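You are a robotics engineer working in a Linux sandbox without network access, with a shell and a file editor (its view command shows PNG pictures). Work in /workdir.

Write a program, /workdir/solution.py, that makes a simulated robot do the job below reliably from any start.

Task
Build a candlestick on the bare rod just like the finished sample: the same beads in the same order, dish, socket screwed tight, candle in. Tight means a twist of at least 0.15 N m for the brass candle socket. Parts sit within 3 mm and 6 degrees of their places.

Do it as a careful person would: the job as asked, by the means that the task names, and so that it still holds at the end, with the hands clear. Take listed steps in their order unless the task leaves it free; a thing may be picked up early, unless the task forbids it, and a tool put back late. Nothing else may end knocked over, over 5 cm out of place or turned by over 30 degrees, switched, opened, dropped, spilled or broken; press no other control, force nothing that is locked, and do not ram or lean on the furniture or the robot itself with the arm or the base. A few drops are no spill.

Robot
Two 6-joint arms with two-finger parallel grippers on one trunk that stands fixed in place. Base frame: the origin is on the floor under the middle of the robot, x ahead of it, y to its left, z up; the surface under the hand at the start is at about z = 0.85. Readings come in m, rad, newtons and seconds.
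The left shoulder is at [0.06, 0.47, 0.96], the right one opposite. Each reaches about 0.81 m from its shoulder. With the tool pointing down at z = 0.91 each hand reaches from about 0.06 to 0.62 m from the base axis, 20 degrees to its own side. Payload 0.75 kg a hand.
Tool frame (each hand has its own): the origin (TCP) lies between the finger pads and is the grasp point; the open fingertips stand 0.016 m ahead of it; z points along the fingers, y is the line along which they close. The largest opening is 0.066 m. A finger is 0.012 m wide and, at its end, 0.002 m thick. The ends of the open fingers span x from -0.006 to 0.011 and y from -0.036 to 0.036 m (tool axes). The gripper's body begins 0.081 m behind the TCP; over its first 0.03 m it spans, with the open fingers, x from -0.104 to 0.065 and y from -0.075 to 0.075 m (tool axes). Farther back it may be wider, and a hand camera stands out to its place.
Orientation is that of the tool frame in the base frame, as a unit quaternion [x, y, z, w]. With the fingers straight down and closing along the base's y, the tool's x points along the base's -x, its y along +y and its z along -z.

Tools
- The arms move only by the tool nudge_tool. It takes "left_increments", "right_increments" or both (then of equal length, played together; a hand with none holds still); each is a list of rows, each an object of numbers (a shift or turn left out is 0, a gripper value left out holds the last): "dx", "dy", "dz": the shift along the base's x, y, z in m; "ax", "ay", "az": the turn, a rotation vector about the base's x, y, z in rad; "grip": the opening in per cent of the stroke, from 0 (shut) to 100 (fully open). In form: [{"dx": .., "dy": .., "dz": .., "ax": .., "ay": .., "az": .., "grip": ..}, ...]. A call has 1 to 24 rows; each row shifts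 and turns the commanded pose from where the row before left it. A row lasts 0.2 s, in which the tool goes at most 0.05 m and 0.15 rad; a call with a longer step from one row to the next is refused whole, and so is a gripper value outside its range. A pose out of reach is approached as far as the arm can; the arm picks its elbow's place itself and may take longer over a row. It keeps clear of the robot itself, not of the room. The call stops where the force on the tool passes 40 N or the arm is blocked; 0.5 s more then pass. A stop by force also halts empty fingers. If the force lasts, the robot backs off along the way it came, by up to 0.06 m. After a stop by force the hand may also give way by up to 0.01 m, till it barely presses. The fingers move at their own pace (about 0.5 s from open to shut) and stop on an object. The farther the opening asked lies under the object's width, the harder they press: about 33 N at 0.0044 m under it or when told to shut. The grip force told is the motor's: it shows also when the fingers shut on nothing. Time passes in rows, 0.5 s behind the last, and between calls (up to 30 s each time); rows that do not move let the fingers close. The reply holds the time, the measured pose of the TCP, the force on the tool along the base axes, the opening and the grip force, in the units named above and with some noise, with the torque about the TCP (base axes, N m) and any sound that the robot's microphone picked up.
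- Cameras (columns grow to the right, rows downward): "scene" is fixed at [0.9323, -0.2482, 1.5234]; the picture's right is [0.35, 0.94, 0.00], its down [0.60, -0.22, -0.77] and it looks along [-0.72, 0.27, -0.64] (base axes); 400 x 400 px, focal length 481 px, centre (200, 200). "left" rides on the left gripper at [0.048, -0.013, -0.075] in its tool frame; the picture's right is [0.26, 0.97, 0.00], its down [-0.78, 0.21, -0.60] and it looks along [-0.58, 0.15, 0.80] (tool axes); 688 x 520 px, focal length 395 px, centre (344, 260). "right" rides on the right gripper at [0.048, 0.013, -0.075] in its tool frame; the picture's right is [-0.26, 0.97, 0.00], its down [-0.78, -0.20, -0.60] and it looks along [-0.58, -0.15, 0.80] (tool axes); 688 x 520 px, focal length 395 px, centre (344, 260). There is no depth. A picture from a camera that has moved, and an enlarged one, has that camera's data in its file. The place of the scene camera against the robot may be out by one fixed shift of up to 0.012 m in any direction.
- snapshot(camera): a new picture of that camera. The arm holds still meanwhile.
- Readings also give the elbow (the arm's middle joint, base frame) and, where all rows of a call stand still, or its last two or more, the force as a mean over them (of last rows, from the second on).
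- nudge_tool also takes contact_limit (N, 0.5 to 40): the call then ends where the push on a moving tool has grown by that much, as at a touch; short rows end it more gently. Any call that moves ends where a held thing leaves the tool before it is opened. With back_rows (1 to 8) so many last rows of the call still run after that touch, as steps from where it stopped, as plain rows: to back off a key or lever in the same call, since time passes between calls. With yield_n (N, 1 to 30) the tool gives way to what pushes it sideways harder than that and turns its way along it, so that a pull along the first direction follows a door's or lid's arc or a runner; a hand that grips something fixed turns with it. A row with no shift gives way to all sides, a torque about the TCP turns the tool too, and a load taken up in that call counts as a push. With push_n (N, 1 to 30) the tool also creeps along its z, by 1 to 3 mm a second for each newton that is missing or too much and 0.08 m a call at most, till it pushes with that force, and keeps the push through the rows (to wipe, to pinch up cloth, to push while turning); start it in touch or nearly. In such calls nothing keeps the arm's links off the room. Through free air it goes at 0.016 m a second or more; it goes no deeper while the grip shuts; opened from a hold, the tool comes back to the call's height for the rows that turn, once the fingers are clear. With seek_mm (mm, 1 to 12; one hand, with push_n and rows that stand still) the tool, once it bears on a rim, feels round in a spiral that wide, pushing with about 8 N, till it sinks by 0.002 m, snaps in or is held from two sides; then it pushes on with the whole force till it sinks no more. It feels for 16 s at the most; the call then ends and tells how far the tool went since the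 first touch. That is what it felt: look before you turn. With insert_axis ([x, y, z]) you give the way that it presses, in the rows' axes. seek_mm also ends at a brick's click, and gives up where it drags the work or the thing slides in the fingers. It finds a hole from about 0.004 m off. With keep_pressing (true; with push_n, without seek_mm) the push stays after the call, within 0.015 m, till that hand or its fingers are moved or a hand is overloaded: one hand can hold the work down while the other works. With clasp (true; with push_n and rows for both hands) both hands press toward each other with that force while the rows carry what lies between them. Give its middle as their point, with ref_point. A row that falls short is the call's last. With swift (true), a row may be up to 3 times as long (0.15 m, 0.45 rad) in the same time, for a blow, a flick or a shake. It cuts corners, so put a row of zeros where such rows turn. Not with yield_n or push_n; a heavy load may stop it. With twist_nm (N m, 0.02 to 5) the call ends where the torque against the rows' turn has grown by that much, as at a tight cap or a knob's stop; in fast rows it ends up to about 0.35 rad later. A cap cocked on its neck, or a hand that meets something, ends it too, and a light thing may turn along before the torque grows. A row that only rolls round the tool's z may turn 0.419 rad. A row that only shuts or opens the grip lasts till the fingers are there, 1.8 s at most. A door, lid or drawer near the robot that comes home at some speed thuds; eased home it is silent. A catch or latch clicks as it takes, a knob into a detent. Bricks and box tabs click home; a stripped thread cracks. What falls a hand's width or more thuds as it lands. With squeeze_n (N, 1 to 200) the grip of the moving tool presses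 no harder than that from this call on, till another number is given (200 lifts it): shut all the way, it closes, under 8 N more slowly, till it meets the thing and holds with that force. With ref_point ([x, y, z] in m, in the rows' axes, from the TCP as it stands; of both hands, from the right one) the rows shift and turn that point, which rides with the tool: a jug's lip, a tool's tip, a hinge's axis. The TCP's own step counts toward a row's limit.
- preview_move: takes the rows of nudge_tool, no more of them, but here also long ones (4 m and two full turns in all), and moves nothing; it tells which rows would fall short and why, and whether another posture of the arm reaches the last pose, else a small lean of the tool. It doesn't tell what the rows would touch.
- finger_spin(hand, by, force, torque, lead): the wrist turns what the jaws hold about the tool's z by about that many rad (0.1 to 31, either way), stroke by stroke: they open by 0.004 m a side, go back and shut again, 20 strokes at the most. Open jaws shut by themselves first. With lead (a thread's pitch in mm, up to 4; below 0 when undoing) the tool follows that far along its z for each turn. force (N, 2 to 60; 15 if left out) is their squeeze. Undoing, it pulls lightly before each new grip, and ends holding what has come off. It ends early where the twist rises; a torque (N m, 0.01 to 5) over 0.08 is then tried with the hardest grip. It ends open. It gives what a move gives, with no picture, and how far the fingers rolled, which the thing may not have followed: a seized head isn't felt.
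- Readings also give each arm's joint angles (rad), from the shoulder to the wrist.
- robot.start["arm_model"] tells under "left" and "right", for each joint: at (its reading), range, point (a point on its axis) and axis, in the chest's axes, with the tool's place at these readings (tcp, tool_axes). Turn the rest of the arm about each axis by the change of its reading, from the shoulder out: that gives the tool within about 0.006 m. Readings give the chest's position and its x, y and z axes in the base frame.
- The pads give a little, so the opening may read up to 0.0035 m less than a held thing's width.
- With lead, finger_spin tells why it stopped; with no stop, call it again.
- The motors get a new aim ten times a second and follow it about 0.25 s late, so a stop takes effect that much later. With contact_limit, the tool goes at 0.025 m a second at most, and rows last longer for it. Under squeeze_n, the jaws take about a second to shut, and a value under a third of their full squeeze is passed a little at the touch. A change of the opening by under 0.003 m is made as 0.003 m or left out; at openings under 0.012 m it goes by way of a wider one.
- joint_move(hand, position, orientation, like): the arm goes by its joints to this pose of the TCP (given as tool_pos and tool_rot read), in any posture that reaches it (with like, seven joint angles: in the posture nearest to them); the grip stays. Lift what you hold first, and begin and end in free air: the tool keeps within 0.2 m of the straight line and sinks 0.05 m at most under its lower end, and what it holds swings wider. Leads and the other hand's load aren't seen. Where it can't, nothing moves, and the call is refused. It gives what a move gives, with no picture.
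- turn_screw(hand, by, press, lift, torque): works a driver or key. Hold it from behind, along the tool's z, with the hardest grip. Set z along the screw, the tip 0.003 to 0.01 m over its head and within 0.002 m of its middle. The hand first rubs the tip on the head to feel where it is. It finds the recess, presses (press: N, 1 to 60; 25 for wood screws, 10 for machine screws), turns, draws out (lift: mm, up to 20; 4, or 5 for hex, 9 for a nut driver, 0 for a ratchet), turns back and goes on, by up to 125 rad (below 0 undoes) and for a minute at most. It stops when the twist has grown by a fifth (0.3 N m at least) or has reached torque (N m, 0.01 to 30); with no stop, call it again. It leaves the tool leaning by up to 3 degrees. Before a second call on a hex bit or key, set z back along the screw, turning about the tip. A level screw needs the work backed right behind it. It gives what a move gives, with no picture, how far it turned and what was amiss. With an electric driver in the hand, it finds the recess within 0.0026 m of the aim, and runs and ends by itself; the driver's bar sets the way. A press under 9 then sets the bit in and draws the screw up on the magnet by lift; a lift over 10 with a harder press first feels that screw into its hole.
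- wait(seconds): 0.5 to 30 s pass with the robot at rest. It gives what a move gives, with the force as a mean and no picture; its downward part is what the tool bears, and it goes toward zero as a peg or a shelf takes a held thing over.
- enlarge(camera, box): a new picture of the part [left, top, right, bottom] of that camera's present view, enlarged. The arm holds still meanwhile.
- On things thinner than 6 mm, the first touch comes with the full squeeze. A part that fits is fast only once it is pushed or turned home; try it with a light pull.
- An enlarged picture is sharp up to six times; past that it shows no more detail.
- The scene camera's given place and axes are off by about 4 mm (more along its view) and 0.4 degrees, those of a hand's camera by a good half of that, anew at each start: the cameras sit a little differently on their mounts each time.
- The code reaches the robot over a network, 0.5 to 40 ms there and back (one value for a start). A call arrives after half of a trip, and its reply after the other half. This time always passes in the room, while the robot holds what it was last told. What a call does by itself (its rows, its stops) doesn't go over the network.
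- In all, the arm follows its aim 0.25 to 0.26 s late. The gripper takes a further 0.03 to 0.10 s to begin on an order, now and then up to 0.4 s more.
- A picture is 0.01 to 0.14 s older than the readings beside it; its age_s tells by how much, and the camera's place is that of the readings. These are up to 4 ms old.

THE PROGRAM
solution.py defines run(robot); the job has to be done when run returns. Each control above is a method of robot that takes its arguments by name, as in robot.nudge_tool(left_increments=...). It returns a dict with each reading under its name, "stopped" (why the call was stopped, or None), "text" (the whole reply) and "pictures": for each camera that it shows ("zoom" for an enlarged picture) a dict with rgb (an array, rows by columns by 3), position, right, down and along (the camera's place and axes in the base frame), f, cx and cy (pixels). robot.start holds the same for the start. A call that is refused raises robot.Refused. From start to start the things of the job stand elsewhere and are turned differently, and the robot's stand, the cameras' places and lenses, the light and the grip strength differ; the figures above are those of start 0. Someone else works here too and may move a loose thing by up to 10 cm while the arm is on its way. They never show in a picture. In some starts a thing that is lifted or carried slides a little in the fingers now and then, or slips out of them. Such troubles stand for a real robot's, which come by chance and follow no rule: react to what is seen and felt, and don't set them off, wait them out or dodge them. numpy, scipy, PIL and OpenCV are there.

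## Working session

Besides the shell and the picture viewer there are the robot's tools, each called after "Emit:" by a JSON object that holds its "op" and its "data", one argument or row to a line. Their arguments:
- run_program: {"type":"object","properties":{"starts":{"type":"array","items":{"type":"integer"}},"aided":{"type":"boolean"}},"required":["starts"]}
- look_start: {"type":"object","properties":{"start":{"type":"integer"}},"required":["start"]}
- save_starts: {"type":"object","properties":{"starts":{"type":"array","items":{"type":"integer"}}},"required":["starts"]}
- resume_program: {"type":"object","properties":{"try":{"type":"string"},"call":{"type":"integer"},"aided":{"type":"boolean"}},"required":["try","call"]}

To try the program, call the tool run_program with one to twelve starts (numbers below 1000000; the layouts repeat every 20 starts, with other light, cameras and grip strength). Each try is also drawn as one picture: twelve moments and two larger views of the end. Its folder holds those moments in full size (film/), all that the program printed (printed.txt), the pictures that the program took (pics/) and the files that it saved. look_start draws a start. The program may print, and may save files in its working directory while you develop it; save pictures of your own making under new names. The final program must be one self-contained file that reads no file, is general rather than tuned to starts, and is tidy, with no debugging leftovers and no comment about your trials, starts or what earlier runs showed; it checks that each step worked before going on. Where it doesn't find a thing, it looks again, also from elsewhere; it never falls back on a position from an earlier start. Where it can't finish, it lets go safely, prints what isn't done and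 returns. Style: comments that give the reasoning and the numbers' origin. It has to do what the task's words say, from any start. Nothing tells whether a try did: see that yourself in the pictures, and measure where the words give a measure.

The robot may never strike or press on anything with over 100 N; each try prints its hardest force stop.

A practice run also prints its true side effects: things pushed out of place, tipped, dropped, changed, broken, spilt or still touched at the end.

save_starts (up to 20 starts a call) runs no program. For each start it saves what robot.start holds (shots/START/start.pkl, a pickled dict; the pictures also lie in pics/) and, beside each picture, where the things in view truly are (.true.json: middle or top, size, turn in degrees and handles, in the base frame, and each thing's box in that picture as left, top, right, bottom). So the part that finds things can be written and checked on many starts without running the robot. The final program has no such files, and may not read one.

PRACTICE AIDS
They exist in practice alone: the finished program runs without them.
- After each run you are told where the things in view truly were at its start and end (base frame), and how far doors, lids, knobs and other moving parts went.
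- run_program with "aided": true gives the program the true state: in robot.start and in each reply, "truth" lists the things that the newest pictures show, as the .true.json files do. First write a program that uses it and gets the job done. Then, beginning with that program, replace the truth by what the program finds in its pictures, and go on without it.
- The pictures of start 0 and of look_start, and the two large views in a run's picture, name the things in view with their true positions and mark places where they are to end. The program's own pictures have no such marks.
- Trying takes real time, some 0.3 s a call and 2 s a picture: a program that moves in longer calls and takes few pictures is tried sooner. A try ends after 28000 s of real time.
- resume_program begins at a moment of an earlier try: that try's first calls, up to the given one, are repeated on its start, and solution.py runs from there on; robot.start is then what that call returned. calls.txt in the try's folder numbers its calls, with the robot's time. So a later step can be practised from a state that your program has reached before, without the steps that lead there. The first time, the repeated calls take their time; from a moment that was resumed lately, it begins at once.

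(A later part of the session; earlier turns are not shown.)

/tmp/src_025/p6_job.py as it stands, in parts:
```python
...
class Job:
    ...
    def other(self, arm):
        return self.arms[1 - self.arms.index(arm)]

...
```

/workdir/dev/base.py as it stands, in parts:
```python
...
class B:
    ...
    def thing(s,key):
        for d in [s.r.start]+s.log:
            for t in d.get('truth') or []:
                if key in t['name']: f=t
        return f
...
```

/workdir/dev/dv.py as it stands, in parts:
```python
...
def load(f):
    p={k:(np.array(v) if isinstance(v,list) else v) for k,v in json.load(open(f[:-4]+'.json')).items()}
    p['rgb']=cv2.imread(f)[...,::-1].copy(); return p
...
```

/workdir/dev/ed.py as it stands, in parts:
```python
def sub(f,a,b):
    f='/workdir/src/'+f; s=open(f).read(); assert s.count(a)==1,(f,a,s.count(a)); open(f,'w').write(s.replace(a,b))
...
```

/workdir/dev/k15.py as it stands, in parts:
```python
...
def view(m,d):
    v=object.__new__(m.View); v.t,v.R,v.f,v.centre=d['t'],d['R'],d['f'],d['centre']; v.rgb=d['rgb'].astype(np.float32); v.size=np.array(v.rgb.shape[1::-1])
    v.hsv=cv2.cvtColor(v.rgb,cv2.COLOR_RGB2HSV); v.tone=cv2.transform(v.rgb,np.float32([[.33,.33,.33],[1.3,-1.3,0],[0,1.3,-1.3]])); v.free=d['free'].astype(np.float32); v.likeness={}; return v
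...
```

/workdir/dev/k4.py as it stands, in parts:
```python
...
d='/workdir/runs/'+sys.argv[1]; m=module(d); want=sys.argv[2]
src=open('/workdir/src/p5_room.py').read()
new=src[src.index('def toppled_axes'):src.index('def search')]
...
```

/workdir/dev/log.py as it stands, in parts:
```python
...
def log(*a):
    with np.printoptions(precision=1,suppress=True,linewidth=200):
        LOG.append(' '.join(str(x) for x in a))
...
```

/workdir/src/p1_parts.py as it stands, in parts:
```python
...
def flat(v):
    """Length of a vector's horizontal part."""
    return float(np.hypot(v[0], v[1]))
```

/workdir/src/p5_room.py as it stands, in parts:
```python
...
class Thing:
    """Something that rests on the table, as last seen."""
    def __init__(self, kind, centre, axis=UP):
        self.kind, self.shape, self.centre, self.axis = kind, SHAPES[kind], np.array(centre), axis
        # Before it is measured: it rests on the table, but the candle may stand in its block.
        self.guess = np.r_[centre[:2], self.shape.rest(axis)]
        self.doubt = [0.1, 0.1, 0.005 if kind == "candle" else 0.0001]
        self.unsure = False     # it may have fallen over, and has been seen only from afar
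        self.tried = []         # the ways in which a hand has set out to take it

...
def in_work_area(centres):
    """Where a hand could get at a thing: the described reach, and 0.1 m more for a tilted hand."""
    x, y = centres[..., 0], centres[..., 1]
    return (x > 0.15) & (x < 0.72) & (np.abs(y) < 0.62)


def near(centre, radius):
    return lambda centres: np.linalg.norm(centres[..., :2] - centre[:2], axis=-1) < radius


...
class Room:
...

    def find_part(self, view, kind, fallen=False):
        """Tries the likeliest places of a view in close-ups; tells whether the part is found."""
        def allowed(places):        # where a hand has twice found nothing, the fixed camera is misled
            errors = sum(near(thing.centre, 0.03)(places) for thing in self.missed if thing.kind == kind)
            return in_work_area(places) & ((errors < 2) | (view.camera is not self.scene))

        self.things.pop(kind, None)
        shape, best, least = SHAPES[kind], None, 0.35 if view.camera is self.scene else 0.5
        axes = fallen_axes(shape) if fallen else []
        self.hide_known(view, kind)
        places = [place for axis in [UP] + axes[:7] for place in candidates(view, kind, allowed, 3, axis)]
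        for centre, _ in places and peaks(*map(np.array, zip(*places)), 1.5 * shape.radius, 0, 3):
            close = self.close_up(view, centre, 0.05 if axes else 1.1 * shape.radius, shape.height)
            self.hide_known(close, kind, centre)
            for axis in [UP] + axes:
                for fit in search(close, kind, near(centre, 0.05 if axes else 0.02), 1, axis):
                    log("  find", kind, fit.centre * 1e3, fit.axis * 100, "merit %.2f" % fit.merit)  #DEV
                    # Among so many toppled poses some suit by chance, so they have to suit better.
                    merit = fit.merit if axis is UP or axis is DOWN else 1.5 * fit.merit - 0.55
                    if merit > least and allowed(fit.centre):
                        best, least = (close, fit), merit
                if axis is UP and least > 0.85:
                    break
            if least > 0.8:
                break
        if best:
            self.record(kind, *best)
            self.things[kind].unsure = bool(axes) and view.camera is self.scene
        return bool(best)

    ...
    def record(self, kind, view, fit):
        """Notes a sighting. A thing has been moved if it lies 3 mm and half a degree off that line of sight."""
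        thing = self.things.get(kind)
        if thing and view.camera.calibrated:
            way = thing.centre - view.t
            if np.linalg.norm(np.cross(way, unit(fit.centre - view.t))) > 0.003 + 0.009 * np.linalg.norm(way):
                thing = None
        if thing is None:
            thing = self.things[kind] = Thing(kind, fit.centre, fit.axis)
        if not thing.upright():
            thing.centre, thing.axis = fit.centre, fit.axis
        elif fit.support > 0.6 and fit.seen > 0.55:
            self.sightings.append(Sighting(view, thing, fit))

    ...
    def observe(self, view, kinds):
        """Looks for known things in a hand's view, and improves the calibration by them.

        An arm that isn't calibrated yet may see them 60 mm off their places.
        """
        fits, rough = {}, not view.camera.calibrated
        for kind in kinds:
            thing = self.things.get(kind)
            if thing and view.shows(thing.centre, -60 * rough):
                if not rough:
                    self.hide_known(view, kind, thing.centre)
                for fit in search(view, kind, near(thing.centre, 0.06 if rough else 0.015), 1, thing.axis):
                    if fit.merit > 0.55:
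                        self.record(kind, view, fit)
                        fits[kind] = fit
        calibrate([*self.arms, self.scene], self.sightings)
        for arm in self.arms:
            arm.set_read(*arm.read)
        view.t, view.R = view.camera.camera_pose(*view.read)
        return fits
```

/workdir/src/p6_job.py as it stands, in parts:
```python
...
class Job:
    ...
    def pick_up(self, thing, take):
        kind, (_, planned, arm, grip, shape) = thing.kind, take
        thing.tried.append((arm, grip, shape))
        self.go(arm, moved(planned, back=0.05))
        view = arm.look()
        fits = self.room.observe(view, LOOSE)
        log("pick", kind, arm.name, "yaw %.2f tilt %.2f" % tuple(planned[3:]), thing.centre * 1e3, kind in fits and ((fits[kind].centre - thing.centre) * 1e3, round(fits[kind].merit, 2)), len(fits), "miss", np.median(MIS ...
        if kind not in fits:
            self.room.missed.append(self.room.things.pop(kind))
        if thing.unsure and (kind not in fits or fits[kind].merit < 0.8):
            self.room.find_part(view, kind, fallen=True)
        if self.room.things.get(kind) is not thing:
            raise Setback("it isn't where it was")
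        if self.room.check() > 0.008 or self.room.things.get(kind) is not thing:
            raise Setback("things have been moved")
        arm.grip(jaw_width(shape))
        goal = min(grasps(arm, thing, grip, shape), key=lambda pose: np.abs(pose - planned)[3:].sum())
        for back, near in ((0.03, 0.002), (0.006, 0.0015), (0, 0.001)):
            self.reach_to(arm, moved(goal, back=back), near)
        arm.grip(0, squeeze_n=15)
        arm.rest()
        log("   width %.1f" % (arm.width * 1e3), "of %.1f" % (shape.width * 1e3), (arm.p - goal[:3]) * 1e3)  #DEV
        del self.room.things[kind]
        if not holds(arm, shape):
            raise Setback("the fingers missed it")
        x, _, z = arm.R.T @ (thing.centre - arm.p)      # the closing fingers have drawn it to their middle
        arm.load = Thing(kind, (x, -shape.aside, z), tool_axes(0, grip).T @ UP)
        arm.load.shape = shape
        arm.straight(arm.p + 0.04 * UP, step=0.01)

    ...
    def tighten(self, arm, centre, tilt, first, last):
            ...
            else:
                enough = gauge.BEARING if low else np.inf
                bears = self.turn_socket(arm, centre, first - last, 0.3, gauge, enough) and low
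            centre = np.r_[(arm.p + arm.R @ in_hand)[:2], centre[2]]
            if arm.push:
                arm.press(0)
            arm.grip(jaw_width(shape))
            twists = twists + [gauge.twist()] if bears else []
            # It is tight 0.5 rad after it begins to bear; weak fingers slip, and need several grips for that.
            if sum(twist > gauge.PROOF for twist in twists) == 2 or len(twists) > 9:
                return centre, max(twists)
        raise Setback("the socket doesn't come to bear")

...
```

```bash
cd /workdir; for s in 18 4 44 48; do echo == $s; grep -E "twist/Fz|  end" runs/042_start$s/log.txt | paste - - | tail -12 | sed 's/twist\/Fz//; s/|.*sure/ sure/' | cut -c1-190; done; grep -n "def st" -B1 -A10 dev/*.py | head -40
```

```text
== 18
   0 4 -1 -0 1 3 -3  sure -0.023 	  end [ 1.1 -0.9 -0.8] Fz 1 T 0.06 w 26.5 [0.395, -0.022, 1.033] -91.0 0 332.0
   2 4 -0 -0 1 1 6  sure -0.012 	  end [ 0.1 -0.8 -2.2] Fz -0 T 0.15 w 26.5 [0.395, -0.022, 1.033] -91.0 0 218.0
   5 13  sure 0.046 	  end [ 0.3 -0.4  0. ] Fz 7 T 0.20 w 26.5 [0.395, -0.022, 1.033] -91.0 0 188.0
   7 15 13 11 14 13 11 11 12 12 8 8  sure 0.095 	  end [0.4 1.7 0.2] Fz 4 T 0.15 w 26.2 [0.395, -0.022, 1.033] -91.0 0 174.0
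   3 14 16 7  sure 0.089 slipping	  end [-0.8  2.9  0.7] Fz 5 T 0.15 w 25.5 [0.395, -0.022, 1.033] -91.0 0 172.0
   7 14 19 16 18 12  sure 0.127 slipping	  end [-1.3  1.5  0.4] Fz 5 T 0.20 w 25.8 [0.394, -0.023, 1.033] -92.0 0 170.0
   12 8 9 13 2  sure 0.063 slipping	  end [-0.4  2.1 -0.3] Fz 4 T 0.10 w 25.8 [0.395, -0.023, 1.033] -92.0 0 169.0
   17 15 15 2 15 12 11 15 12 13 8 12  sure 0.108 	  end [-0.1 -0.8 -1.8] Fz 4 T 0.19 w 26.9 [0.395, -0.023, 1.033] -92.0 0 166.0
   11 15 10 9 21  sure 0.124 slipping	  end [-1.1  1.  -0.8] Fz 5 T 0.29 w 25.8 [0.395, -0.024, 1.033] -92.0 0 165.0
   16 6 3 10  sure 0.080 slipping	  end [-0.7  2.4 -0.2] Fz 4 T 0.18 w 25.8 [0.395, -0.023, 1.033] -92.0 0 164.0
   16 12 10 9 13  sure 0.082 slipping	  end [-0.8  1.  -0.3] Fz 6 T 0.21 w 25.8 [0.395, -0.023, 1.033] -93.0 0 164.0
   14 18 15 16 14 13 18 13 15 8  sure 0.122 slipping	  end [-0.9  0.3 -0. ] Fz 4 T 0.15 w 25.8 [0.394, -0.025, 1.033] -94.0 0 161.0
== 4
   -1 0 2 -1 -6 -0 -3 0 0  sure -0.037 	  end [-0.7 -0.6 -0.3] Fz 5 T 0.03 w 26.9 [0.318, -0.033, 1.033] -99.0 0 38.0
   -1 -1 -0 2 1 3 4 2 9  sure 0.006 	  end [ 0.8  0.1 -2.5] Fz 10 T 0.12 w 26.9 [0.318, -0.032, 1.033] -99.0 0 239.0
   10  sure 0.021 	  end [ 0.8 -1.1 -0.4] Fz 1 T 0.14 w 26.9 [0.318, -0.032, 1.033] -99.0 0 223.0
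   14 14 8 12 13 16 13 18 17 15 15 13  sure 0.127 	  end [-0.4  0.7 -3.1] Fz 0 T 0.17 w 26.9 [0.318, -0.033, 1.033] -99.0 0 212.0
   4 12 10 12 18 15 5 7 9 1 15 13  sure 0.110 	  end [-1.1 -0.1  3.1] Fz -7 T 0.17 w 26.9 [0.318, -0.034, 1.033] -101.0 0 210.0
   12 8 7 10 12 18 13 9 9 11 7 17  sure 0.101 	  end [ 0.7  0.6 -0.9] Fz 3 T 0.21 w 26.9 [0.319, -0.033, 1.033] -101.0 0 207.0
   16 14 9 8 12 12 10 11 16 13 9 12  sure 0.099 	  end [-1.1 -0.1  3.8] Fz -9 T 0.16 w 26.9 [0.318, -0.034, 1.033] -102.0 0 205.0
   16 14 14 14 9 9 8 11 6 10 12 7  sure 0.105 	  end [ 0.9  0.2 -1.5] Fz 12 T 0.11 w 26.9 [0.319, -0.034, 1.033] -102.0 0 202.0
   12 10 13 14 14 7 7 2 1 9 5 10  sure 0.093 	  end [-1.2 -2.1  3.8] Fz -8 T 0.14 w 26.6 [0.318, -0.037, 1.033] -105.0 0 200.0
   14 16 11 14 17 22 13 10 8 9 13 12  sure 0.141 	  end [-0.6  1.6 -3.4] Fz -1 T 0.16 w 26.9 [0.319, -0.038, 1.033] -106.0 0 197.0
   10 12 8 9 8 8 7 15 14 15 14 3  sure 0.107 	  end [-3.1 -3.8 -4.1] Fz -10 T 0.07 w 26.9 [0.317, -0.044, 1.033] -114.0 0 196.0
   6 12 13 12 14 14 -1 10 10 16 15 14  sure 0.104 	  end [-0.1 -0.9  3.5] Fz -2 T 0.18 w 26.9 [0.319, -0.045, 1.033] -115.0 0 194.0
== 44
   -2 -1 2 -4 1 -2 -1 2 1  sure -0.032 	  end [-0.5 -0.2 -0.6] Fz 2 T 0.04 w 26.9 [0.318, -0.031, 1.033] -97.0 0 43.0
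   5 -4 2 -2 3 -1 5 1 10  sure 0.013 	  end [ 0.7 -0.2  0.8] Fz 4 T 0.13 w 26.9 [0.319, -0.031, 1.033] -97.0 0 244.0
   15  sure 0.064 	  end [ 0.1  0.2 -0.6] Fz 3 T 0.19 w 26.9 [0.319, -0.031, 1.033] -97.0 0 231.0
   13 10 14 14 13 14 9 10 7 7 13 13  sure 0.095 	  end [-0.8  0.2  3.1] Fz -5 T 0.17 w 26.9 [0.318, -0.032, 1.033] -99.0 0 220.0
   14 10 12 8 18 15 15 14 13 16 12 9  sure 0.115 	  end [-0.2  0.3  0.1] Fz 5 T 0.13 w 26.9 [0.318, -0.032, 1.033] -99.0 0 215.0
   10 9 17 18 13 12 9 7 14 18 20 11  sure 0.130 	  end [-1.1 -0.4  1.5] Fz -10 T 0.15 w 26.9 [0.318, -0.034, 1.033] -100.0 0 211.0
   6 7 13 16 15 13 9 16 13 19 19 18  sure 0.137 	  end [0.2 0.2 0.2] Fz 3 T 0.22 w 26.9 [0.319, -0.034, 1.033] -100.0 0 209.0
   14 8 5 8 10 12 8 18 9 11 11 7  sure 0.094 	  end [-1.  -1.3  4.1] Fz -5 T 0.11 w 26.9 [0.318, -0.035, 1.033] -101.0 0 206.0
   14 11 16 14 12 14 14 19 12 10 8 9  sure 0.112 	  end [-0.8  1.5 -0.1] Fz 11 T 0.13 w 26.9 [0.318, -0.035, 1.033] -102.0 0 205.0
   14 17 11 1 6 10 11 11 14 9 4 11  sure 0.096 	  end [ 0.7 -3.3  5.8] Fz -8 T 0.15 w 26.9 [0.319, -0.036, 1.033] -103.0 0 203.0
   8 15 18 17 11 7 9 5 12 13 11 8  sure 0.117 	  end [-0.5  1.1 -2.4] Fz 6 T 0.12 w 26.9 [0.319, -0.036, 1.033] -103.0 0 200.0
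   10 9 2 10 11 7 11 5 7 7 9 11  sure 0.057 	  end [-1.7 -0.7  3.3] Fz -7 T 0.15 w 26.9 [0.318, -0.039, 1.033] -106.0 0 198.0
== 48
   2 -2 3 1 2 2 2  sure -0.017 	  end [ 1.5 -1.1 -1. ] Fz 0 T 0.10 w 26.0 [0.405, -0.034, 1.035] -95.0 0 84.0
   1 -1 2 -5 -1 -1 1  sure -0.038 	  end [-0.2 -1.5 -0.4] Fz -0 T 0.09 w 26.5 [0.405, -0.034, 1.035] -96.0 0 319.0
   0 -2 1 -1 1 -1 1  sure -0.033 	  end [ 0.4 -1.2  0.6] Fz -1 T 0.09 w 26.3 [0.405, -0.034, 1.034] -96.0 0 193.0
   2 4 2 -2 5 3 4  sure -0.006 	  end [-0.1 -1.7 -2.1] Fz 0 T 0.12 w 26.5 [0.405, -0.035, 1.034] -96.0 0 67.0
   4 3 2 1 -2 3 4  sure -0.012 	  end [ 0.2 -1.  -0.9] Fz -0 T 0.12 w 26.5 [0.405, -0.035, 1.034] -96.0 0 302.0
   4 1 -0 -6 -1 -0 -2  sure -0.035 	  end [ 1.6 -1.6 -1.6] Fz 0 T 0.07 w 26.0 [0.405, -0.035, 1.033] -96.0 0 176.0
   -0 5 -1 1 0 -1 -2  sure -0.029 	  end [-0.  -1.6 -1.1] Fz 1 T 0.07 w 26.5 [0.405, -0.035, 1.033] -96.0 0 50.0
   -0 4 4 6 10  sure 0.020 	  end [ 2.  -0.6 -0.4] Fz 2 T 0.16 w 26.0 [0.405, -0.036, 1.033] -96.0 0 319.0
   15 16 15 16 11 15 15 20 1 19 19 20  sure 0.141 	  end [-0.6 -1.9 -1.1] Fz 6 T 0.27 w 26.6 [0.404, -0.036, 1.033] -97.0 0 299.0
   12 11 20 21 8  sure 0.142 slipping	  end [-1.1  2.2  1.2] Fz 4 T 0.16 w 25.3 [0.404, -0.036, 1.033] -97.0 0 298.0
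   8 21 12 24 20 19 21  sure 0.164 	  end [-1.5 -0.1 -1.4] Fz 4 T 0.29 w 26.0 [0.404, -0.038, 1.033] -98.0 0 295.0
   16 16 16 9 14 25  sure 0.162 slipping	  end [-1.  -0.6  0.2] Fz 5 T 0.33 w 25.8 [0.404, -0.038, 1.033] -99.0 0 293.0
dev/base.py-17-        return s.rec(tag,s.r.nudge_tool(**{h+'_increments':rows},**k),rows=rows,hand=h)
dev/base.py:18:    def step(s,h,d,w=(0,0,0),v=0.03,tag='step',pad=0,**k):
dev/base.py-19-        d=np.array(d,float);w=np.array(w,float)
dev/base.py-20-        n=int(max(1,np.ceil(np.linalg.norm(d)/v),np.ceil(np.linalg.norm(w)/0.12)))
dev/base.py-21-        row=dict(zip(['dx','dy','dz','ax','ay','az'],map(float,np.r_[d,w]/n)))
dev/base.py-22-        rows=[row]*n+[dict(dx=0)]*pad
dev/base.py-23-        while rows:
dev/base.py-24-            r=s.nudge(h,rows[:24],tag,**k); rows=rows[24:]
dev/base.py-25-            if r['stopped']: print('stopped',r['stopped']); break
dev/base.py-26-        return r
dev/base.py-27-    def go(s,h,p,R,it=1,**k):
dev/base.py-28-        for i in range(it):
--
dev/e10.py-13-        checkpoint(job,'over')
dev/e10.py:14:        def st(n):
dev/e10.py-15-            room.scene.look_at(column(*tip[:2],0.03,ROD_TOP+0.035,FOOT_TOP))
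dev/e10.py-16-            log(n,(a.p-p)*1e3,a.force,'q5 %.2f w %.1f'%(a.q[5],a.width*1e3),robot.truth['socket'],robot.truth['foot']['centre'],robot.truth['foot'].get('turn'))
dev/e10.py-17-        for i in range(3):
dev/e10.py-18-            a.sink(max(a.p[2]-p[2],0)+0.004); st('sunk')
dev/e10.py-19-        a.look()
dev/e10.py-20-        checkpoint(job,'on')
dev/e10.py-21-        for i in range(4):
dev/e10.py-22-            r=a.note(robot.finger_spin(hand=a.name,by=12,force=15,torque=0.25,lead=1.25))
dev/e10.py-23-            log(r['text']); st('spun')
dev/e10.py-24-        a.look()
--
dev/e12.py-15-        q0=a.q.copy()
dev/e12.py:16:        def st(n,r):
dev/e12.py-17-            T=robot.truth; s,f=T['socket'],T['foot']
dev/e12.py-18-            log(n,(a.p-p)*1e3,'F',a.force,'T',r['right_wrist_torque'],'q6 %.2f w %.1f'%(a.q[5],a.width*1e3),'lag',(a.joints_for(*a.command)[0]-a.q)*1e3,'S',s['centre'],s['yaw'],'F',f['centre'],f['yaw'],f['tilt'],(s['yaw']-f['yaw'])%360,r['stopped'] or '',r.get('sound') or '')
dev/e12.py-19-        for i in range(4):
dev/e12.py-20-            r=a.sink(max(a.p[2]-p[2],0)+0.005); st('sunk',r)
dev/e12.py-21-            if a.p[2]<p[2]-0.003: break
dev/e12.py-22-            r=a.adjust(np.r_[(p-a.p)[:2],0],np.zeros(3),0.1,False); st('slid',r)
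dev/e12.py-23-            if a.p[2]<p[2]-0.003: break
dev/e12.py-24-        for stroke in range(7):
dev/e12.py-25-            F=[3,3,5,5,5,10,15][stroke]
dev/e12.py-26-            st('press %d'%F,a.press(F))
--
dev/e13.py-15-        q0=a.q.copy()
```

```bash
cd /workdir; cat dev/calls.py; grep -n -E "SCREWED|DONE (dish|socket)" runs/042_start4/log.txt; python3 - <<'E'
import pickle,numpy as np
np.set_printoptions(precision=1,suppress=True,linewidth=200)
L=pickle.load(open('/workdir/runs/042_start4/log.pkl','rb'))['log']
n=[r['n'] for r in L if r['call']=='snapshot' and r['args']['camera']=='right']
import re
end=int([l for l in open('/workdir/runs/042_start4/log.txt') if l.startswith('DONE socket')][0].split()[2])
for r in L[end-75:end-8]:
    a=r['args']; rows=a.get('right_increments',[])
    print(r['n'],r['call'][:5],len(rows),'g%s'%round(rows[0]['grip']) if rows and 'grip' in rows[0] else '',np.array(r['right_tool_pos'])*1e3,np.array(r['right_ft_force']),'T %.2f'%r['right_wrist_torque'][2],'w %.1f'%(r['right_gripper_width']*1e3),'| L',np.array(r['left_tool_pos'])*1e3,np.array(r['left_ft_force']))
E
```

```text
import pickle,numpy as np,sys
from scipy.spatial.transform import Rotation as Ro
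np.set_printoptions(precision=0,suppress=True,linewidth=200)
L=pickle.load(open('/workdir/runs/%s/log.pkl'%sys.argv[1],'rb'))['log']
for r in L[int(sys.argv[2])-1:int(sys.argv[3])]:
    h=[k[:-11] for k in r['args'] if k.endswith('_increments')]
    t=[(x['name'].split()[-1],x['centre'],x['tilt']) for x in r.get('truth') or [] if any(n in x['name'] for n in sys.argv[4:]) and 'centre' in x]
    s=''
    if h:
        h=h[0]; R=Ro.from_quat(r[h+'_tool_rot']).as_matrix(); yaw=np.arctan2(-R[0,1],R[1,1])
        s='%s %2d %s yaw %.2f tilt %.2f w %.0f F %s'%(h[0],len(r['args'][h+'_increments']),np.array(r[h+'_tool_pos'])*1e3,yaw,np.arctan2(R[:2,2]@[np.cos(yaw),np.sin(yaw)],-R[2,2]),r[h+'_gripper_width']*1e3,np.array(r[h+'_ft_force']))
    print(r['n'],r['call'][:5],s,(r.get('stopped') or '')[:60],*t)
170:DONE dish 373 456.5
263:SCREWED 0.141 level 0.0
264:DONE socket 902 1107.4
828 nudge 3  [ 316.9  -34.1 1047.6] [ -3.7  -6.4 -13.7] T 0.09 w 26.6 | L [266.5 -22.3 887.6] [-0.1 -0.8 19.4]
829 nudge 3  [ 316.7  -34.3 1047.9] [ 0.5 -1.  -8. ] T 0.14 w 26.6 | L [266.5 -22.3 887.6] [ 0.  -0.1 19.3]
830 nudge 1 g72 [ 316.8  -34.2 1048.1] [ 0.  -0.6 -1.9] T 0.02 w 47.6 | L [266.5 -22.2 887.5] [ 1.  -0.6 18.8]
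831 nudge 4  [ 316.9  -31.5 1041.5] [1.  2.1 2.3] T 0.01 w 47.6 | L [266.5 -22.2 887.4] [ 0.4 -0.7 19.3]
832 wait 0  [ 317.1  -31.4 1040.4] [2.7 1.9 2.4] T 0.00 w 47.6 | L [266.5 -22.2 887.4] [ 0.1 -0.8 19.4]Traceback (most recent call last):
  File "<stdin>", line 9, in <module>
KeyError: 'right_tool_pos'
```

```bash
cd /workdir; cat > dev/k27.py <<'E'
import pickle,numpy as np,sys
np.set_printoptions(precision=1,suppress=True,linewidth=200)
d='/workdir/runs/'+sys.argv[1]; h=sys.argv[2]; o='left' if h=='right' else 'right'
L=pickle.load(open(d+'/log.pkl','rb'))['log']
end=int([l for l in open(d+'/log.txt') if l.startswith('DONE socket')][0].split()[2])
for r in L[end-int(sys.argv[3]):end-int(sys.argv[4])]:
    a=r['args']; rows=a.get(h+'_increments',[])
    t=[(x['centre'],x['yaw'],x['tilt']) for x in r.get('truth') or [] if 'candlestick foot' in x['name']]
    if h+'_tool_pos' not in r: print(r['n'],r['call'],t); continue
    s=np.sum([[w.get(k,0) for k in('dx','dy','dz')] for w in rows],axis=0)*1e3 if rows else ''
    print(r['n'],r['call'][:5],len(rows),'g%s'%round(rows[0]['grip']) if rows and 'grip' in rows[0] else s,np.array(r[h+'_tool_pos'])*1e3,np.array(r[h+'_ft_force']),'T %.2f'%r[h+'_wrist_torque'][2],'w %.1f'%(r[h+'_gripper_width']*1e3),'|',np.array(r[o+'_tool_pos'])*1e3,np.array(r[o+'_ft_force']),*t)
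E
python3 dev/k27.py 042_start4 right 72 25
```

```text
831 nudge 4 [  0.5   3.8 -22.6] [ 316.9  -31.5 1041.5] [1.  2.1 2.3] T 0.01 w 47.6 | [266.5 -22.2 887.4] [ 0.4 -0.7 19.3] ([0.319, -0.037, 0.939], -105.0, 0)
832 wait 0  [ 317.1  -31.4 1040.4] [2.7 1.9 2.4] T 0.00 w 47.6 | [266.5 -22.2 887.4] [ 0.1 -0.8 19.4] ([0.319, -0.037, 0.939], -105.0, 0)
833 snapshot [([0.319, -0.037, 0.939], -105.0, 0)]
834 nudge 3 [ 3.5 -3.6  8. ] [ 318.8  -35.1 1045.2] [-3.6 -5.7 -3.4] T 0.02 w 47.6 | [266.5 -22.3 887.4] [-0.2 -0.3 18.9] ([0.319, -0.037, 0.939], -105.0, 0)
835 nudge 2 [-1.9  1.3 -2. ] [ 318.   -34.6 1046.8] [0.2 1.9 0.9] T 0.06 w 47.6 | [266.5 -22.3 887.4] [-0.4 -0.3 19.6] ([0.319, -0.037, 0.939], -105.0, 0)
836 nudge 2 [-0.1  0.2 -3.5] [ 317.6  -35.  1045.6] [-4.  -8.3 -4. ] T 0.01 w 47.6 | [266.5 -22.3 887.4] [-0.1  0.2 20.2] ([0.319, -0.037, 0.939], -105.0, 0)
837 nudge 2 [ 0.4  0.6 -2.1] [ 318.4  -33.7 1041.6] [-1.5 -1.3  0.1] T -0.01 w 47.6 | [266.5 -22.3 887.4] [ 1.  -0.5 20. ] ([0.319, -0.037, 0.939], -105.0, 0)
838 nudge 2 [-0.7 -0.8  2.5] [ 316.8  -34.2 1040.7] [-3.2 -4.9 -2.1] T -0.04 w 47.6 | [266.5 -22.3 887.4] [ 0.7  0.  19.8] ([0.319, -0.037, 0.939], -105.0, 0)
839 nudge 1 g0 [ 316.6  -34.4 1040.8] [-5.  -6.5 -0.9] T 0.00 w 26.6 | [266.5 -22.3 887.4] [-0.4  1.1 20. ] ([0.319, -0.037, 0.939], -105.0, 0)
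840 nudge 3 [0. 0. 0.] [ 316.5  -34.  1040.8] [-0.4 -1.9  2.2] T 0.18 w 26.6 | [266.5 -22.3 887.4] [-0.1  1.4 19.7] ([0.319, -0.037, 0.939], -105.0, 0)
841 nudge 3 [0. 0. 0.] [ 316.3  -33.7 1040.8] [-4.1 -4.4 -3.5] T 0.20 w 26.9 | [266.5 -22.2 887.4] [-0.4  0.3 19.6] ([0.319, -0.037, 0.939], -105.0, 0)
842 nudge 3 [0. 0. 0.] [ 316.2  -33.4 1041. ] [-5.4 -7.3 -3.1] T 0.15 w 26.9 | [266.5 -22.3 887.4] [-0.7  0.3 19. ] ([0.319, -0.037, 0.939], -105.0, 0)
843 nudge 3 [0. 0. 0.] [ 316.2  -33.1 1040.9] [0.5 2.6 4.9] T 0.18 w 26.9 | [266.6 -22.2 887.4] [ 0.5  0.  20.1] ([0.319, -0.037, 0.939], -105.0, 0)
844 nudge 3 [0. 0. 0.] [ 316.2  -33.1 1040.8] [-3.1 -4.  -0.7] T 0.21 w 26.9 | [266.6 -22.2 887.4] [-0.7 -0.2 21. ] ([0.319, -0.037, 0.939], -105.0, 0)
845 nudge 3 [0. 0. 0.] [ 316.3  -33.1 1040.8] [-1.4 -3.  -0.4] T 0.26 w 26.9 | [266.5 -22.2 887.4] [ 0.1  0.2 20.4] ([0.319, -0.037, 0.939], -106.0, 0)
846 nudge 3 [0. 0. 0.] [ 316.6  -32.5 1040.6] [-0.1  1.4  1.4] T 0.17 w 26.9 | [266.6 -22.2 887.4] [-0.5 -0.3 19. ] ([0.32, -0.037, 0.939], -106.0, 0)
847 nudge 3 [0. 0. 0.] [ 316.6  -32.5 1040.7] [-5.  -8.  -2.1] T 0.14 w 26.9 | [266.6 -22.2 887.4] [ 0.4 -0.2 20.3] ([0.32, -0.037, 0.939], -106.0, 0)
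848 nudge 3 [0. 0. 0.] [ 316.8  -32.4 1040.5] [0.3 1.7 2.2] T 0.12 w 26.9 | [266.6 -22.2 887.4] [-0.7 -0.1 19.9] ([0.32, -0.038, 0.939], -106.0, 0)
849 nudge 3 [0. 0. 0.] [ 316.9  -32.4 1040.5] [-1.5 -2.1  0. ] T 0.13 w 26.9 | [266.6 -22.2 887.4] [ 0.4 -0.4 20.5] ([0.319, -0.038, 0.939], -106.0, 0)
850 nudge 3 [0. 0. 0.] [ 317.   -32.4 1040.6] [-2.3 -2.7 -0.1] T 0.17 w 26.9 | [266.5 -22.2 887.4] [ 0.2 -0.3 20. ] ([0.319, -0.038, 0.939], -106.0, 0)
851 nudge 3 [0. 0. 0.] [ 317.5  -32.7 1040.6] [-2.3 -2.8 -0.9] T 0.16 w 26.9 | [266.5 -22.2 887.4] [-0.4  1.3 19.1] ([0.319, -0.038, 0.939], -106.0, 0)
852 nudge 1 g72 [ 317.4  -33.2 1040.6] [-3.1 -4.1 -2.2] T -0.01 w 47.9 | [266.6 -22.2 887.4] [ 0.2  0.5 18.6] ([0.319, -0.038, 0.939], -106.0, 0)
853 nudge 4 [-2.3 -3.1 16. ] [ 318.   -36.1 1044. ] [ 1.5  1.2 -2.3] T 0.02 w 47.9 | [266.6 -22.2 887.4] [ 0.1  0.5 20.2] ([0.319, -0.038, 0.939], -106.0, 0)
854 wait 0  [ 317.8  -36.3 1044.4] [ 0.7  0.9 -2.1] T -0.01 w 47.9 | [266.6 -22.2 887.4] [-0.2  0.4 20.1] ([0.319, -0.038, 0.939], -106.0, 0)
855 snapshot [([0.319, -0.038, 0.939], -106.0, 0)]
856 nudge 2 [-0.5  2.3 -0.2] [ 316.7  -34.9 1046.8] [-0.8 -0.6 -2.9] T 0.00 w 47.9 | [266.6 -22.2 887.4] [ 0.1  0.2 18.8] ([0.319, -0.038, 0.939], -106.0, 0)
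857 nudge 3 [ 2.1 -1.  -3. ] [ 318.3  -33.5 1046.9] [4.8 6.5 2.9] T 0.00 w 47.9 | [266.6 -22.2 887.4] [-0.6  0.8 19.9] ([0.319, -0.038, 0.939], -106.0, 0)
858 nudge 3 [-1.4 -3.3 -3.3] [ 317.4  -37.3 1041.4] [4.1 7.7 3. ] T -0.02 w 47.9 | [266.6 -22.2 887.4] [ 0.3  1.  19.3] ([0.319, -0.038, 0.939], -106.0, 0)
859 nudge 3 [1.1 5.5 7.5] [ 319.9  -33.2 1050.2] [-1.4 -2.6 -3.1] T 0.02 w 47.9 | [266.6 -22.2 887.4] [ 0.4  0.7 20.2] ([0.319, -0.038, 0.939], -106.0, 0)
860 nudge 4 [ -4.   -5.2 -11.1] [ 315.6  -37.9 1038.8] [4.7 6.5 4.6] T -0.02 w 47.9 | [266.6 -22.2 887.4] [ 0.5 -0.6 20.7] ([0.319, -0.038, 0.939], -106.0, 0)
861 nudge 1 g0 [ 316.2  -36.9 1038.5] [ 6.7 10.5  6.7] T 0.00 w 26.9 | [266.4 -22.3 887.5] [ 0.1 -0.3 18.9] ([0.319, -0.038, 0.939], -107.0, 0)
862 nudge 3 [0. 0. 0.] [ 315.1  -37.8 1039. ] [ 3.   1.7 -0.7] T 0.13 w 26.9 | [266.4 -22.3 887.5] [ 1.  -0.9 19. ] ([0.318, -0.04, 0.94], -108.0, 1)
863 nudge 3 [0. 0. 0.] [ 315.1  -38.1 1039. ] [ 1.9  0.  -0.3] T 0.15 w 26.6 | [266.4 -22.3 887.4] [-0.6 -1.2 19. ] ([0.318, -0.041, 0.94], -110.0, 1)
864 nudge 3 [0. 0. 0.] [ 314.3  -38.8 1039.4] [-3.5 -6.8 -5.7] T 0.12 w 26.6 | [266.2 -22.4 887.4] [-0.3  0.5 19.1] ([0.318, -0.042, 0.94], -111.0, 1)
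865 nudge 3 [0. 0. 0.] [ 314.4  -38.8 1039.6] [-1.2 -5.2 -1.8] T 0.13 w 26.6 | [266.1 -22.5 887.4] [-1.1  0.2 19.1] ([0.318, -0.042, 0.94], -112.0, 1)
866 nudge 3 [0. 0. 0.] [ 316.4  -39.  1038.8] [ 3.2  2.6 -0.2] T 0.12 w 26.6 | [266.3 -22.4 887.4] [ 0.4 -0.7 19.4] ([0.319, -0.042, 0.939], -112.0, 0)
867 nudge 3 [0. 0. 0.] [ 316.6  -39.2 1038.6] [1.7 0.8 0.3] T 0.12 w 26.9 | [266.3 -22.4 887.3] [ 0.6 -0.9 19. ] ([0.319, -0.043, 0.939], -112.0, 0)
868 nudge 3 [0. 0. 0.] [ 315.2  -39.5 1039.4] [-5.4 -8.9 -6.9] T 0.11 w 26.9 | [266.1 -22.5 887.3] [-0.1 -0.8 19.8] ([0.318, -0.043, 0.939], -113.0, 0)
869 nudge 3 [0. 0. 0.] [ 314.9  -38.8 1039.5] [-4.2 -7.8 -5.2] T 0.19 w 26.9 | [265.9 -22.4 887.2] [-1.   0.  19.5] ([0.318, -0.043, 0.939], -113.0, 1)
870 nudge 3 [0. 0. 0.] [ 315.7  -38.5 1039.7] [3.1 2.6 0.3] T 0.18 w 26.9 | [265.9 -22.4 887.2] [-0.1  0.2 19.7] ([0.318, -0.043, 0.939], -113.0, 0)
871 nudge 3 [0. 0. 0.] [ 316.2  -38.7 1039.1] [4.4 5.7 6.4] T 0.19 w 26.9 | [266.  -22.3 887.1] [ 1.3 -1.  19.8] ([0.319, -0.044, 0.939], -113.0, 0)
872 nudge 3 [0. 0. 0.] [ 315.7  -38.9 1039.4] [-1.5 -4.9 -5. ] T 0.18 w 26.9 | [265.9 -22.4 887.2] [-1.6  0.2 19.9] ([0.318, -0.044, 0.939], -114.0, 0)
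873 nudge 3 [0. 0. 0.] [ 315.1  -38.8 1039.9] [ -4.8  -9.  -10.3] T 0.07 w 26.9 | [265.8 -22.4 887.2] [-1.2  1.3 20.5] ([0.318, -0.044, 0.939], -114.0, 0)
874 nudge 1 g72 [ 316.4  -39.  1038.6] [1.6 3.4 3.5] T 0.02 w 47.6 | [266.  -22.3 887.1] [ 0.1 -0.8 20.1] ([0.318, -0.044, 0.939], -114.0, 0)
875 nudge 4 [0.7 1.2 7.7] [ 315.5  -35.1 1041.5] [2.  2.8 0.1] T 0.03 w 47.9 | [266.  -22.4 887.1] [ 0.3 -1.6 19. ] ([0.318, -0.044, 0.939], -114.0, 0)
876 wait 0  [ 315.4  -35.  1041.8] [3.2 3.7 0.5] T -0.04 w 47.9 | [266.  -22.4 887.1] [-0.5 -0.2 19.3] ([0.318, -0.044, 0.939], -114.0, 0)
877 snapshot [([0.318, -0.044, 0.939], -114.0, 0)]
```

```bash
cd /workdir; python3 - <<'E'
import sys; sys.path.insert(0,'dev')
from ed import *
sub('p5_room.py','''        self.unsure = False     # it may have fallen over, and has been seen only from afar
''','''        self.merit = 0          # of its clearest sighting
        self.unsure = False     # it may have fallen over, and has been seen only from afar
''')
sub('p5_room.py','''    def find_part(self, view, kind, fallen=False):
        """Tries the likeliest places of a view in close-ups; tells whether the part is found."""
        def allowed(places):        # where a hand has twice found nothing, the fixed camera is misled
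            errors = sum(near(thing.centre, 0.03)(places) for thing in self.missed if thing.kind == kind)
            return in_work_area(places) & ((errors < 2) | (view.camera is not self.scene))
''','''    def find_part(self, view, kind, fallen=False, area=in_work_area):
        """Tries the likeliest places of a view in close-ups; tells whether the part is found."""
        def allowed(places):        # where a hand has twice found nothing, a view from afar is misled
            errors = sum(near(thing.centre, 0.03)(places) for thing in self.missed if thing.kind == kind)
            return area(places) & ((errors < 2) | (np.linalg.norm(places - view.t, axis=-1) < 0.45))
''')
sub('p5_room.py','''            thing = self.things[kind] = Thing(kind, fit.centre, fit.axis)
''','''            thing = self.things[kind] = Thing(kind, fit.centre, fit.axis)
        thing.merit = max(thing.merit, fit.merit)
''')
sub('p5_room.py','''                    if fit.merit > 0.55:
''','''                    whole = not rough and min(fit.support, fit.seen) > 0.8      # glare can wash its colour out
                    if fit.merit > (0.25 if whole else 0.55):
''')
sub('p6_job.py','''        if kind not in fits:
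            self.room.missed.append(self.room.things.pop(kind))
        if thing.unsure and (kind not in fits or fits[kind].merit < 0.8):
            self.room.find_part(view, kind, fallen=True)
''','''        # If the hand has missed it here before, and yet it has been seen here clearly, that has to do.
        vouched = thing.merit > 0.85 and any(flat(other.centre - thing.centre) < 0.005 for other in self.room.missed)
        if kind not in fits and not vouched:
            self.room.missed.append(self.room.things.pop(kind))
        if thing.unsure and not vouched and (kind not in fits or fits[kind].merit < 0.8):
            self.room.find_part(view, kind, fallen=True, area=near(thing.centre, 0.1))
''')
sub('p6_job.py','''            # It is tight 0.5 rad after it begins to bear; weak fingers slip, and need several grips for that.
            if sum(twist > gauge.PROOF for twist in twists) == 2 or len(twists) > 9:
''','''            # It is tight 0.5 rad after it begins to bear. Weak fingers slip, and need four to six grips for
            # that; they go on to ten unless they are dragging the candlestick along.
            grips = 7 if flat(centre - home) > 0.01 else 10
            if sum(twist > gauge.PROOF for twist in twists) == 2 or len(twists) >= grips:
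''')
E
awk 'length>120' src/*.py | grep -v "#DEV"; grep -n "record(" src/*.py; grep -n "merit" src/p2_vision.py | head; dev/mk.sh dev/e16.py; cat dev/sum.sh; dev/sum.sh 042 | cut -c1-170
```

```text
src/p5_room.py:395:            self.record(kind, *best)
src/p5_room.py:408:    def record(self, kind, view, fit):
src/p5_room.py:491:                        self.record(kind, view, fit)
127:    """For each model point: the offset to the best edge along its normal, and its merit."""
149:    merit = rise[:, k] ** 2 / (rise[:, k] ** 2 + 0.03 ** 2) * rise[:, k] ** 0.25 * 1.5 * suits * peak * clear
150:    best = np.argmax(merit * np.exp(-1.5 * (t[k] / reach) ** 2), axis=1)
154:    return offset, np.minimum(merit[rows, best], 1), clear[:, len(k) // 2]
187:        offset, merit, seen = find_edges(view, kind, view.project(points), normals, sorts, reach)
192:            weight = merit / (1 + ((offset - slopes @ change) / width) ** 2) ** 2 / max(2, reach / 3) ** 2
197:    hit = (np.abs(offset - slopes @ change) < 1.6) & (merit > 0.04)
#!/bin/bash
for d in /workdir/runs/$1_*; do echo -n "== $(basename $d): "; grep -E "SETBACK|DONE|^real|Error|^<run_path>.*GiveUp|relay|no way|^screw|SCREWED" $d/log.txt | sed -E 's/DONE ([a-z]{2})[a-z]* .*/\1/; s/SETBACK put_on/SB/' | tr '\n' ';' | cut -c1-1100; echo; grep -E "Stopped|Not conf|EXC" $d/printed.txt; done
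== 042_start18: te;ye;pu;pi;bl;or;gr;SB ('dish',) stopped in row 24 (left hand): the held thing left the tool; the commanded pose is now the measured one 347;relay dish [

Not confirmed: the socket is as tight as the fingers can turn it; only 0.127 N m are sure.
== 042_start4: te;ye;pu;pi;bl;or;gr;di;screw right tilt 0.00 1.4 -1.4;SCREWED 0.141 level 0.0;so;ca;real 2167 s cpu 20;

Not confirmed: the socket is as tight as the fingers can turn it; only 0.141 N m are sure.
== 042_start44: te;ye;pu;pi;bl;or;gr;di;screw right tilt 0.00 1.4 -1.4;SCREWED 0.137 level 0.0;so;ca;real 2095 s cpu 20;

Not confirmed: the socket is as tight as the fingers can turn it; only 0.137 N m are sure.
== 042_start48: te;ye;pu;pi;SB ('black',) it isn't where it was 240;bl;or;gr;di;screw right tilt 0.45 1.1 -1.1;SCREWED 0.164 level 0.0;so;ca;real 1838 s cpu 20;

== 042_start59: te;ye;pu;pi;SB ('black',) things have been moved 234;bl;or;gr;di;screw right tilt 0.15 1.3 -1.3;SCREWED 0.176 level 0.0;so;SB ('candle',) it isn't where i

== 042_start62: te;ye;pu;pi;bl;or;gr;di;screw left tilt 0.30 1.3 -1.3;SCREWED 0.177 level 0.0;so;ca;real 1786 s cpu 19;

== 042_start65: te;ye;pu;pi;SB ('black',) it isn't where it was 240;bl;or;gr;di;screw right tilt 0.60 1.1 -1.1;SCREWED 0.166 level 0.0;so;ca;real 1745 s cpu 19;

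== 042_start66: SETBACK clear_view () the arm has fallen short 2;te;ye;pu;pi;bl;or;gr;di;screw left tilt 0.45 1.2 -1.2;SCREWED 0.199 level 0.2;so;relay candle [400. -75. 

Stopped: it isn't where it was. Not done: candle.
```

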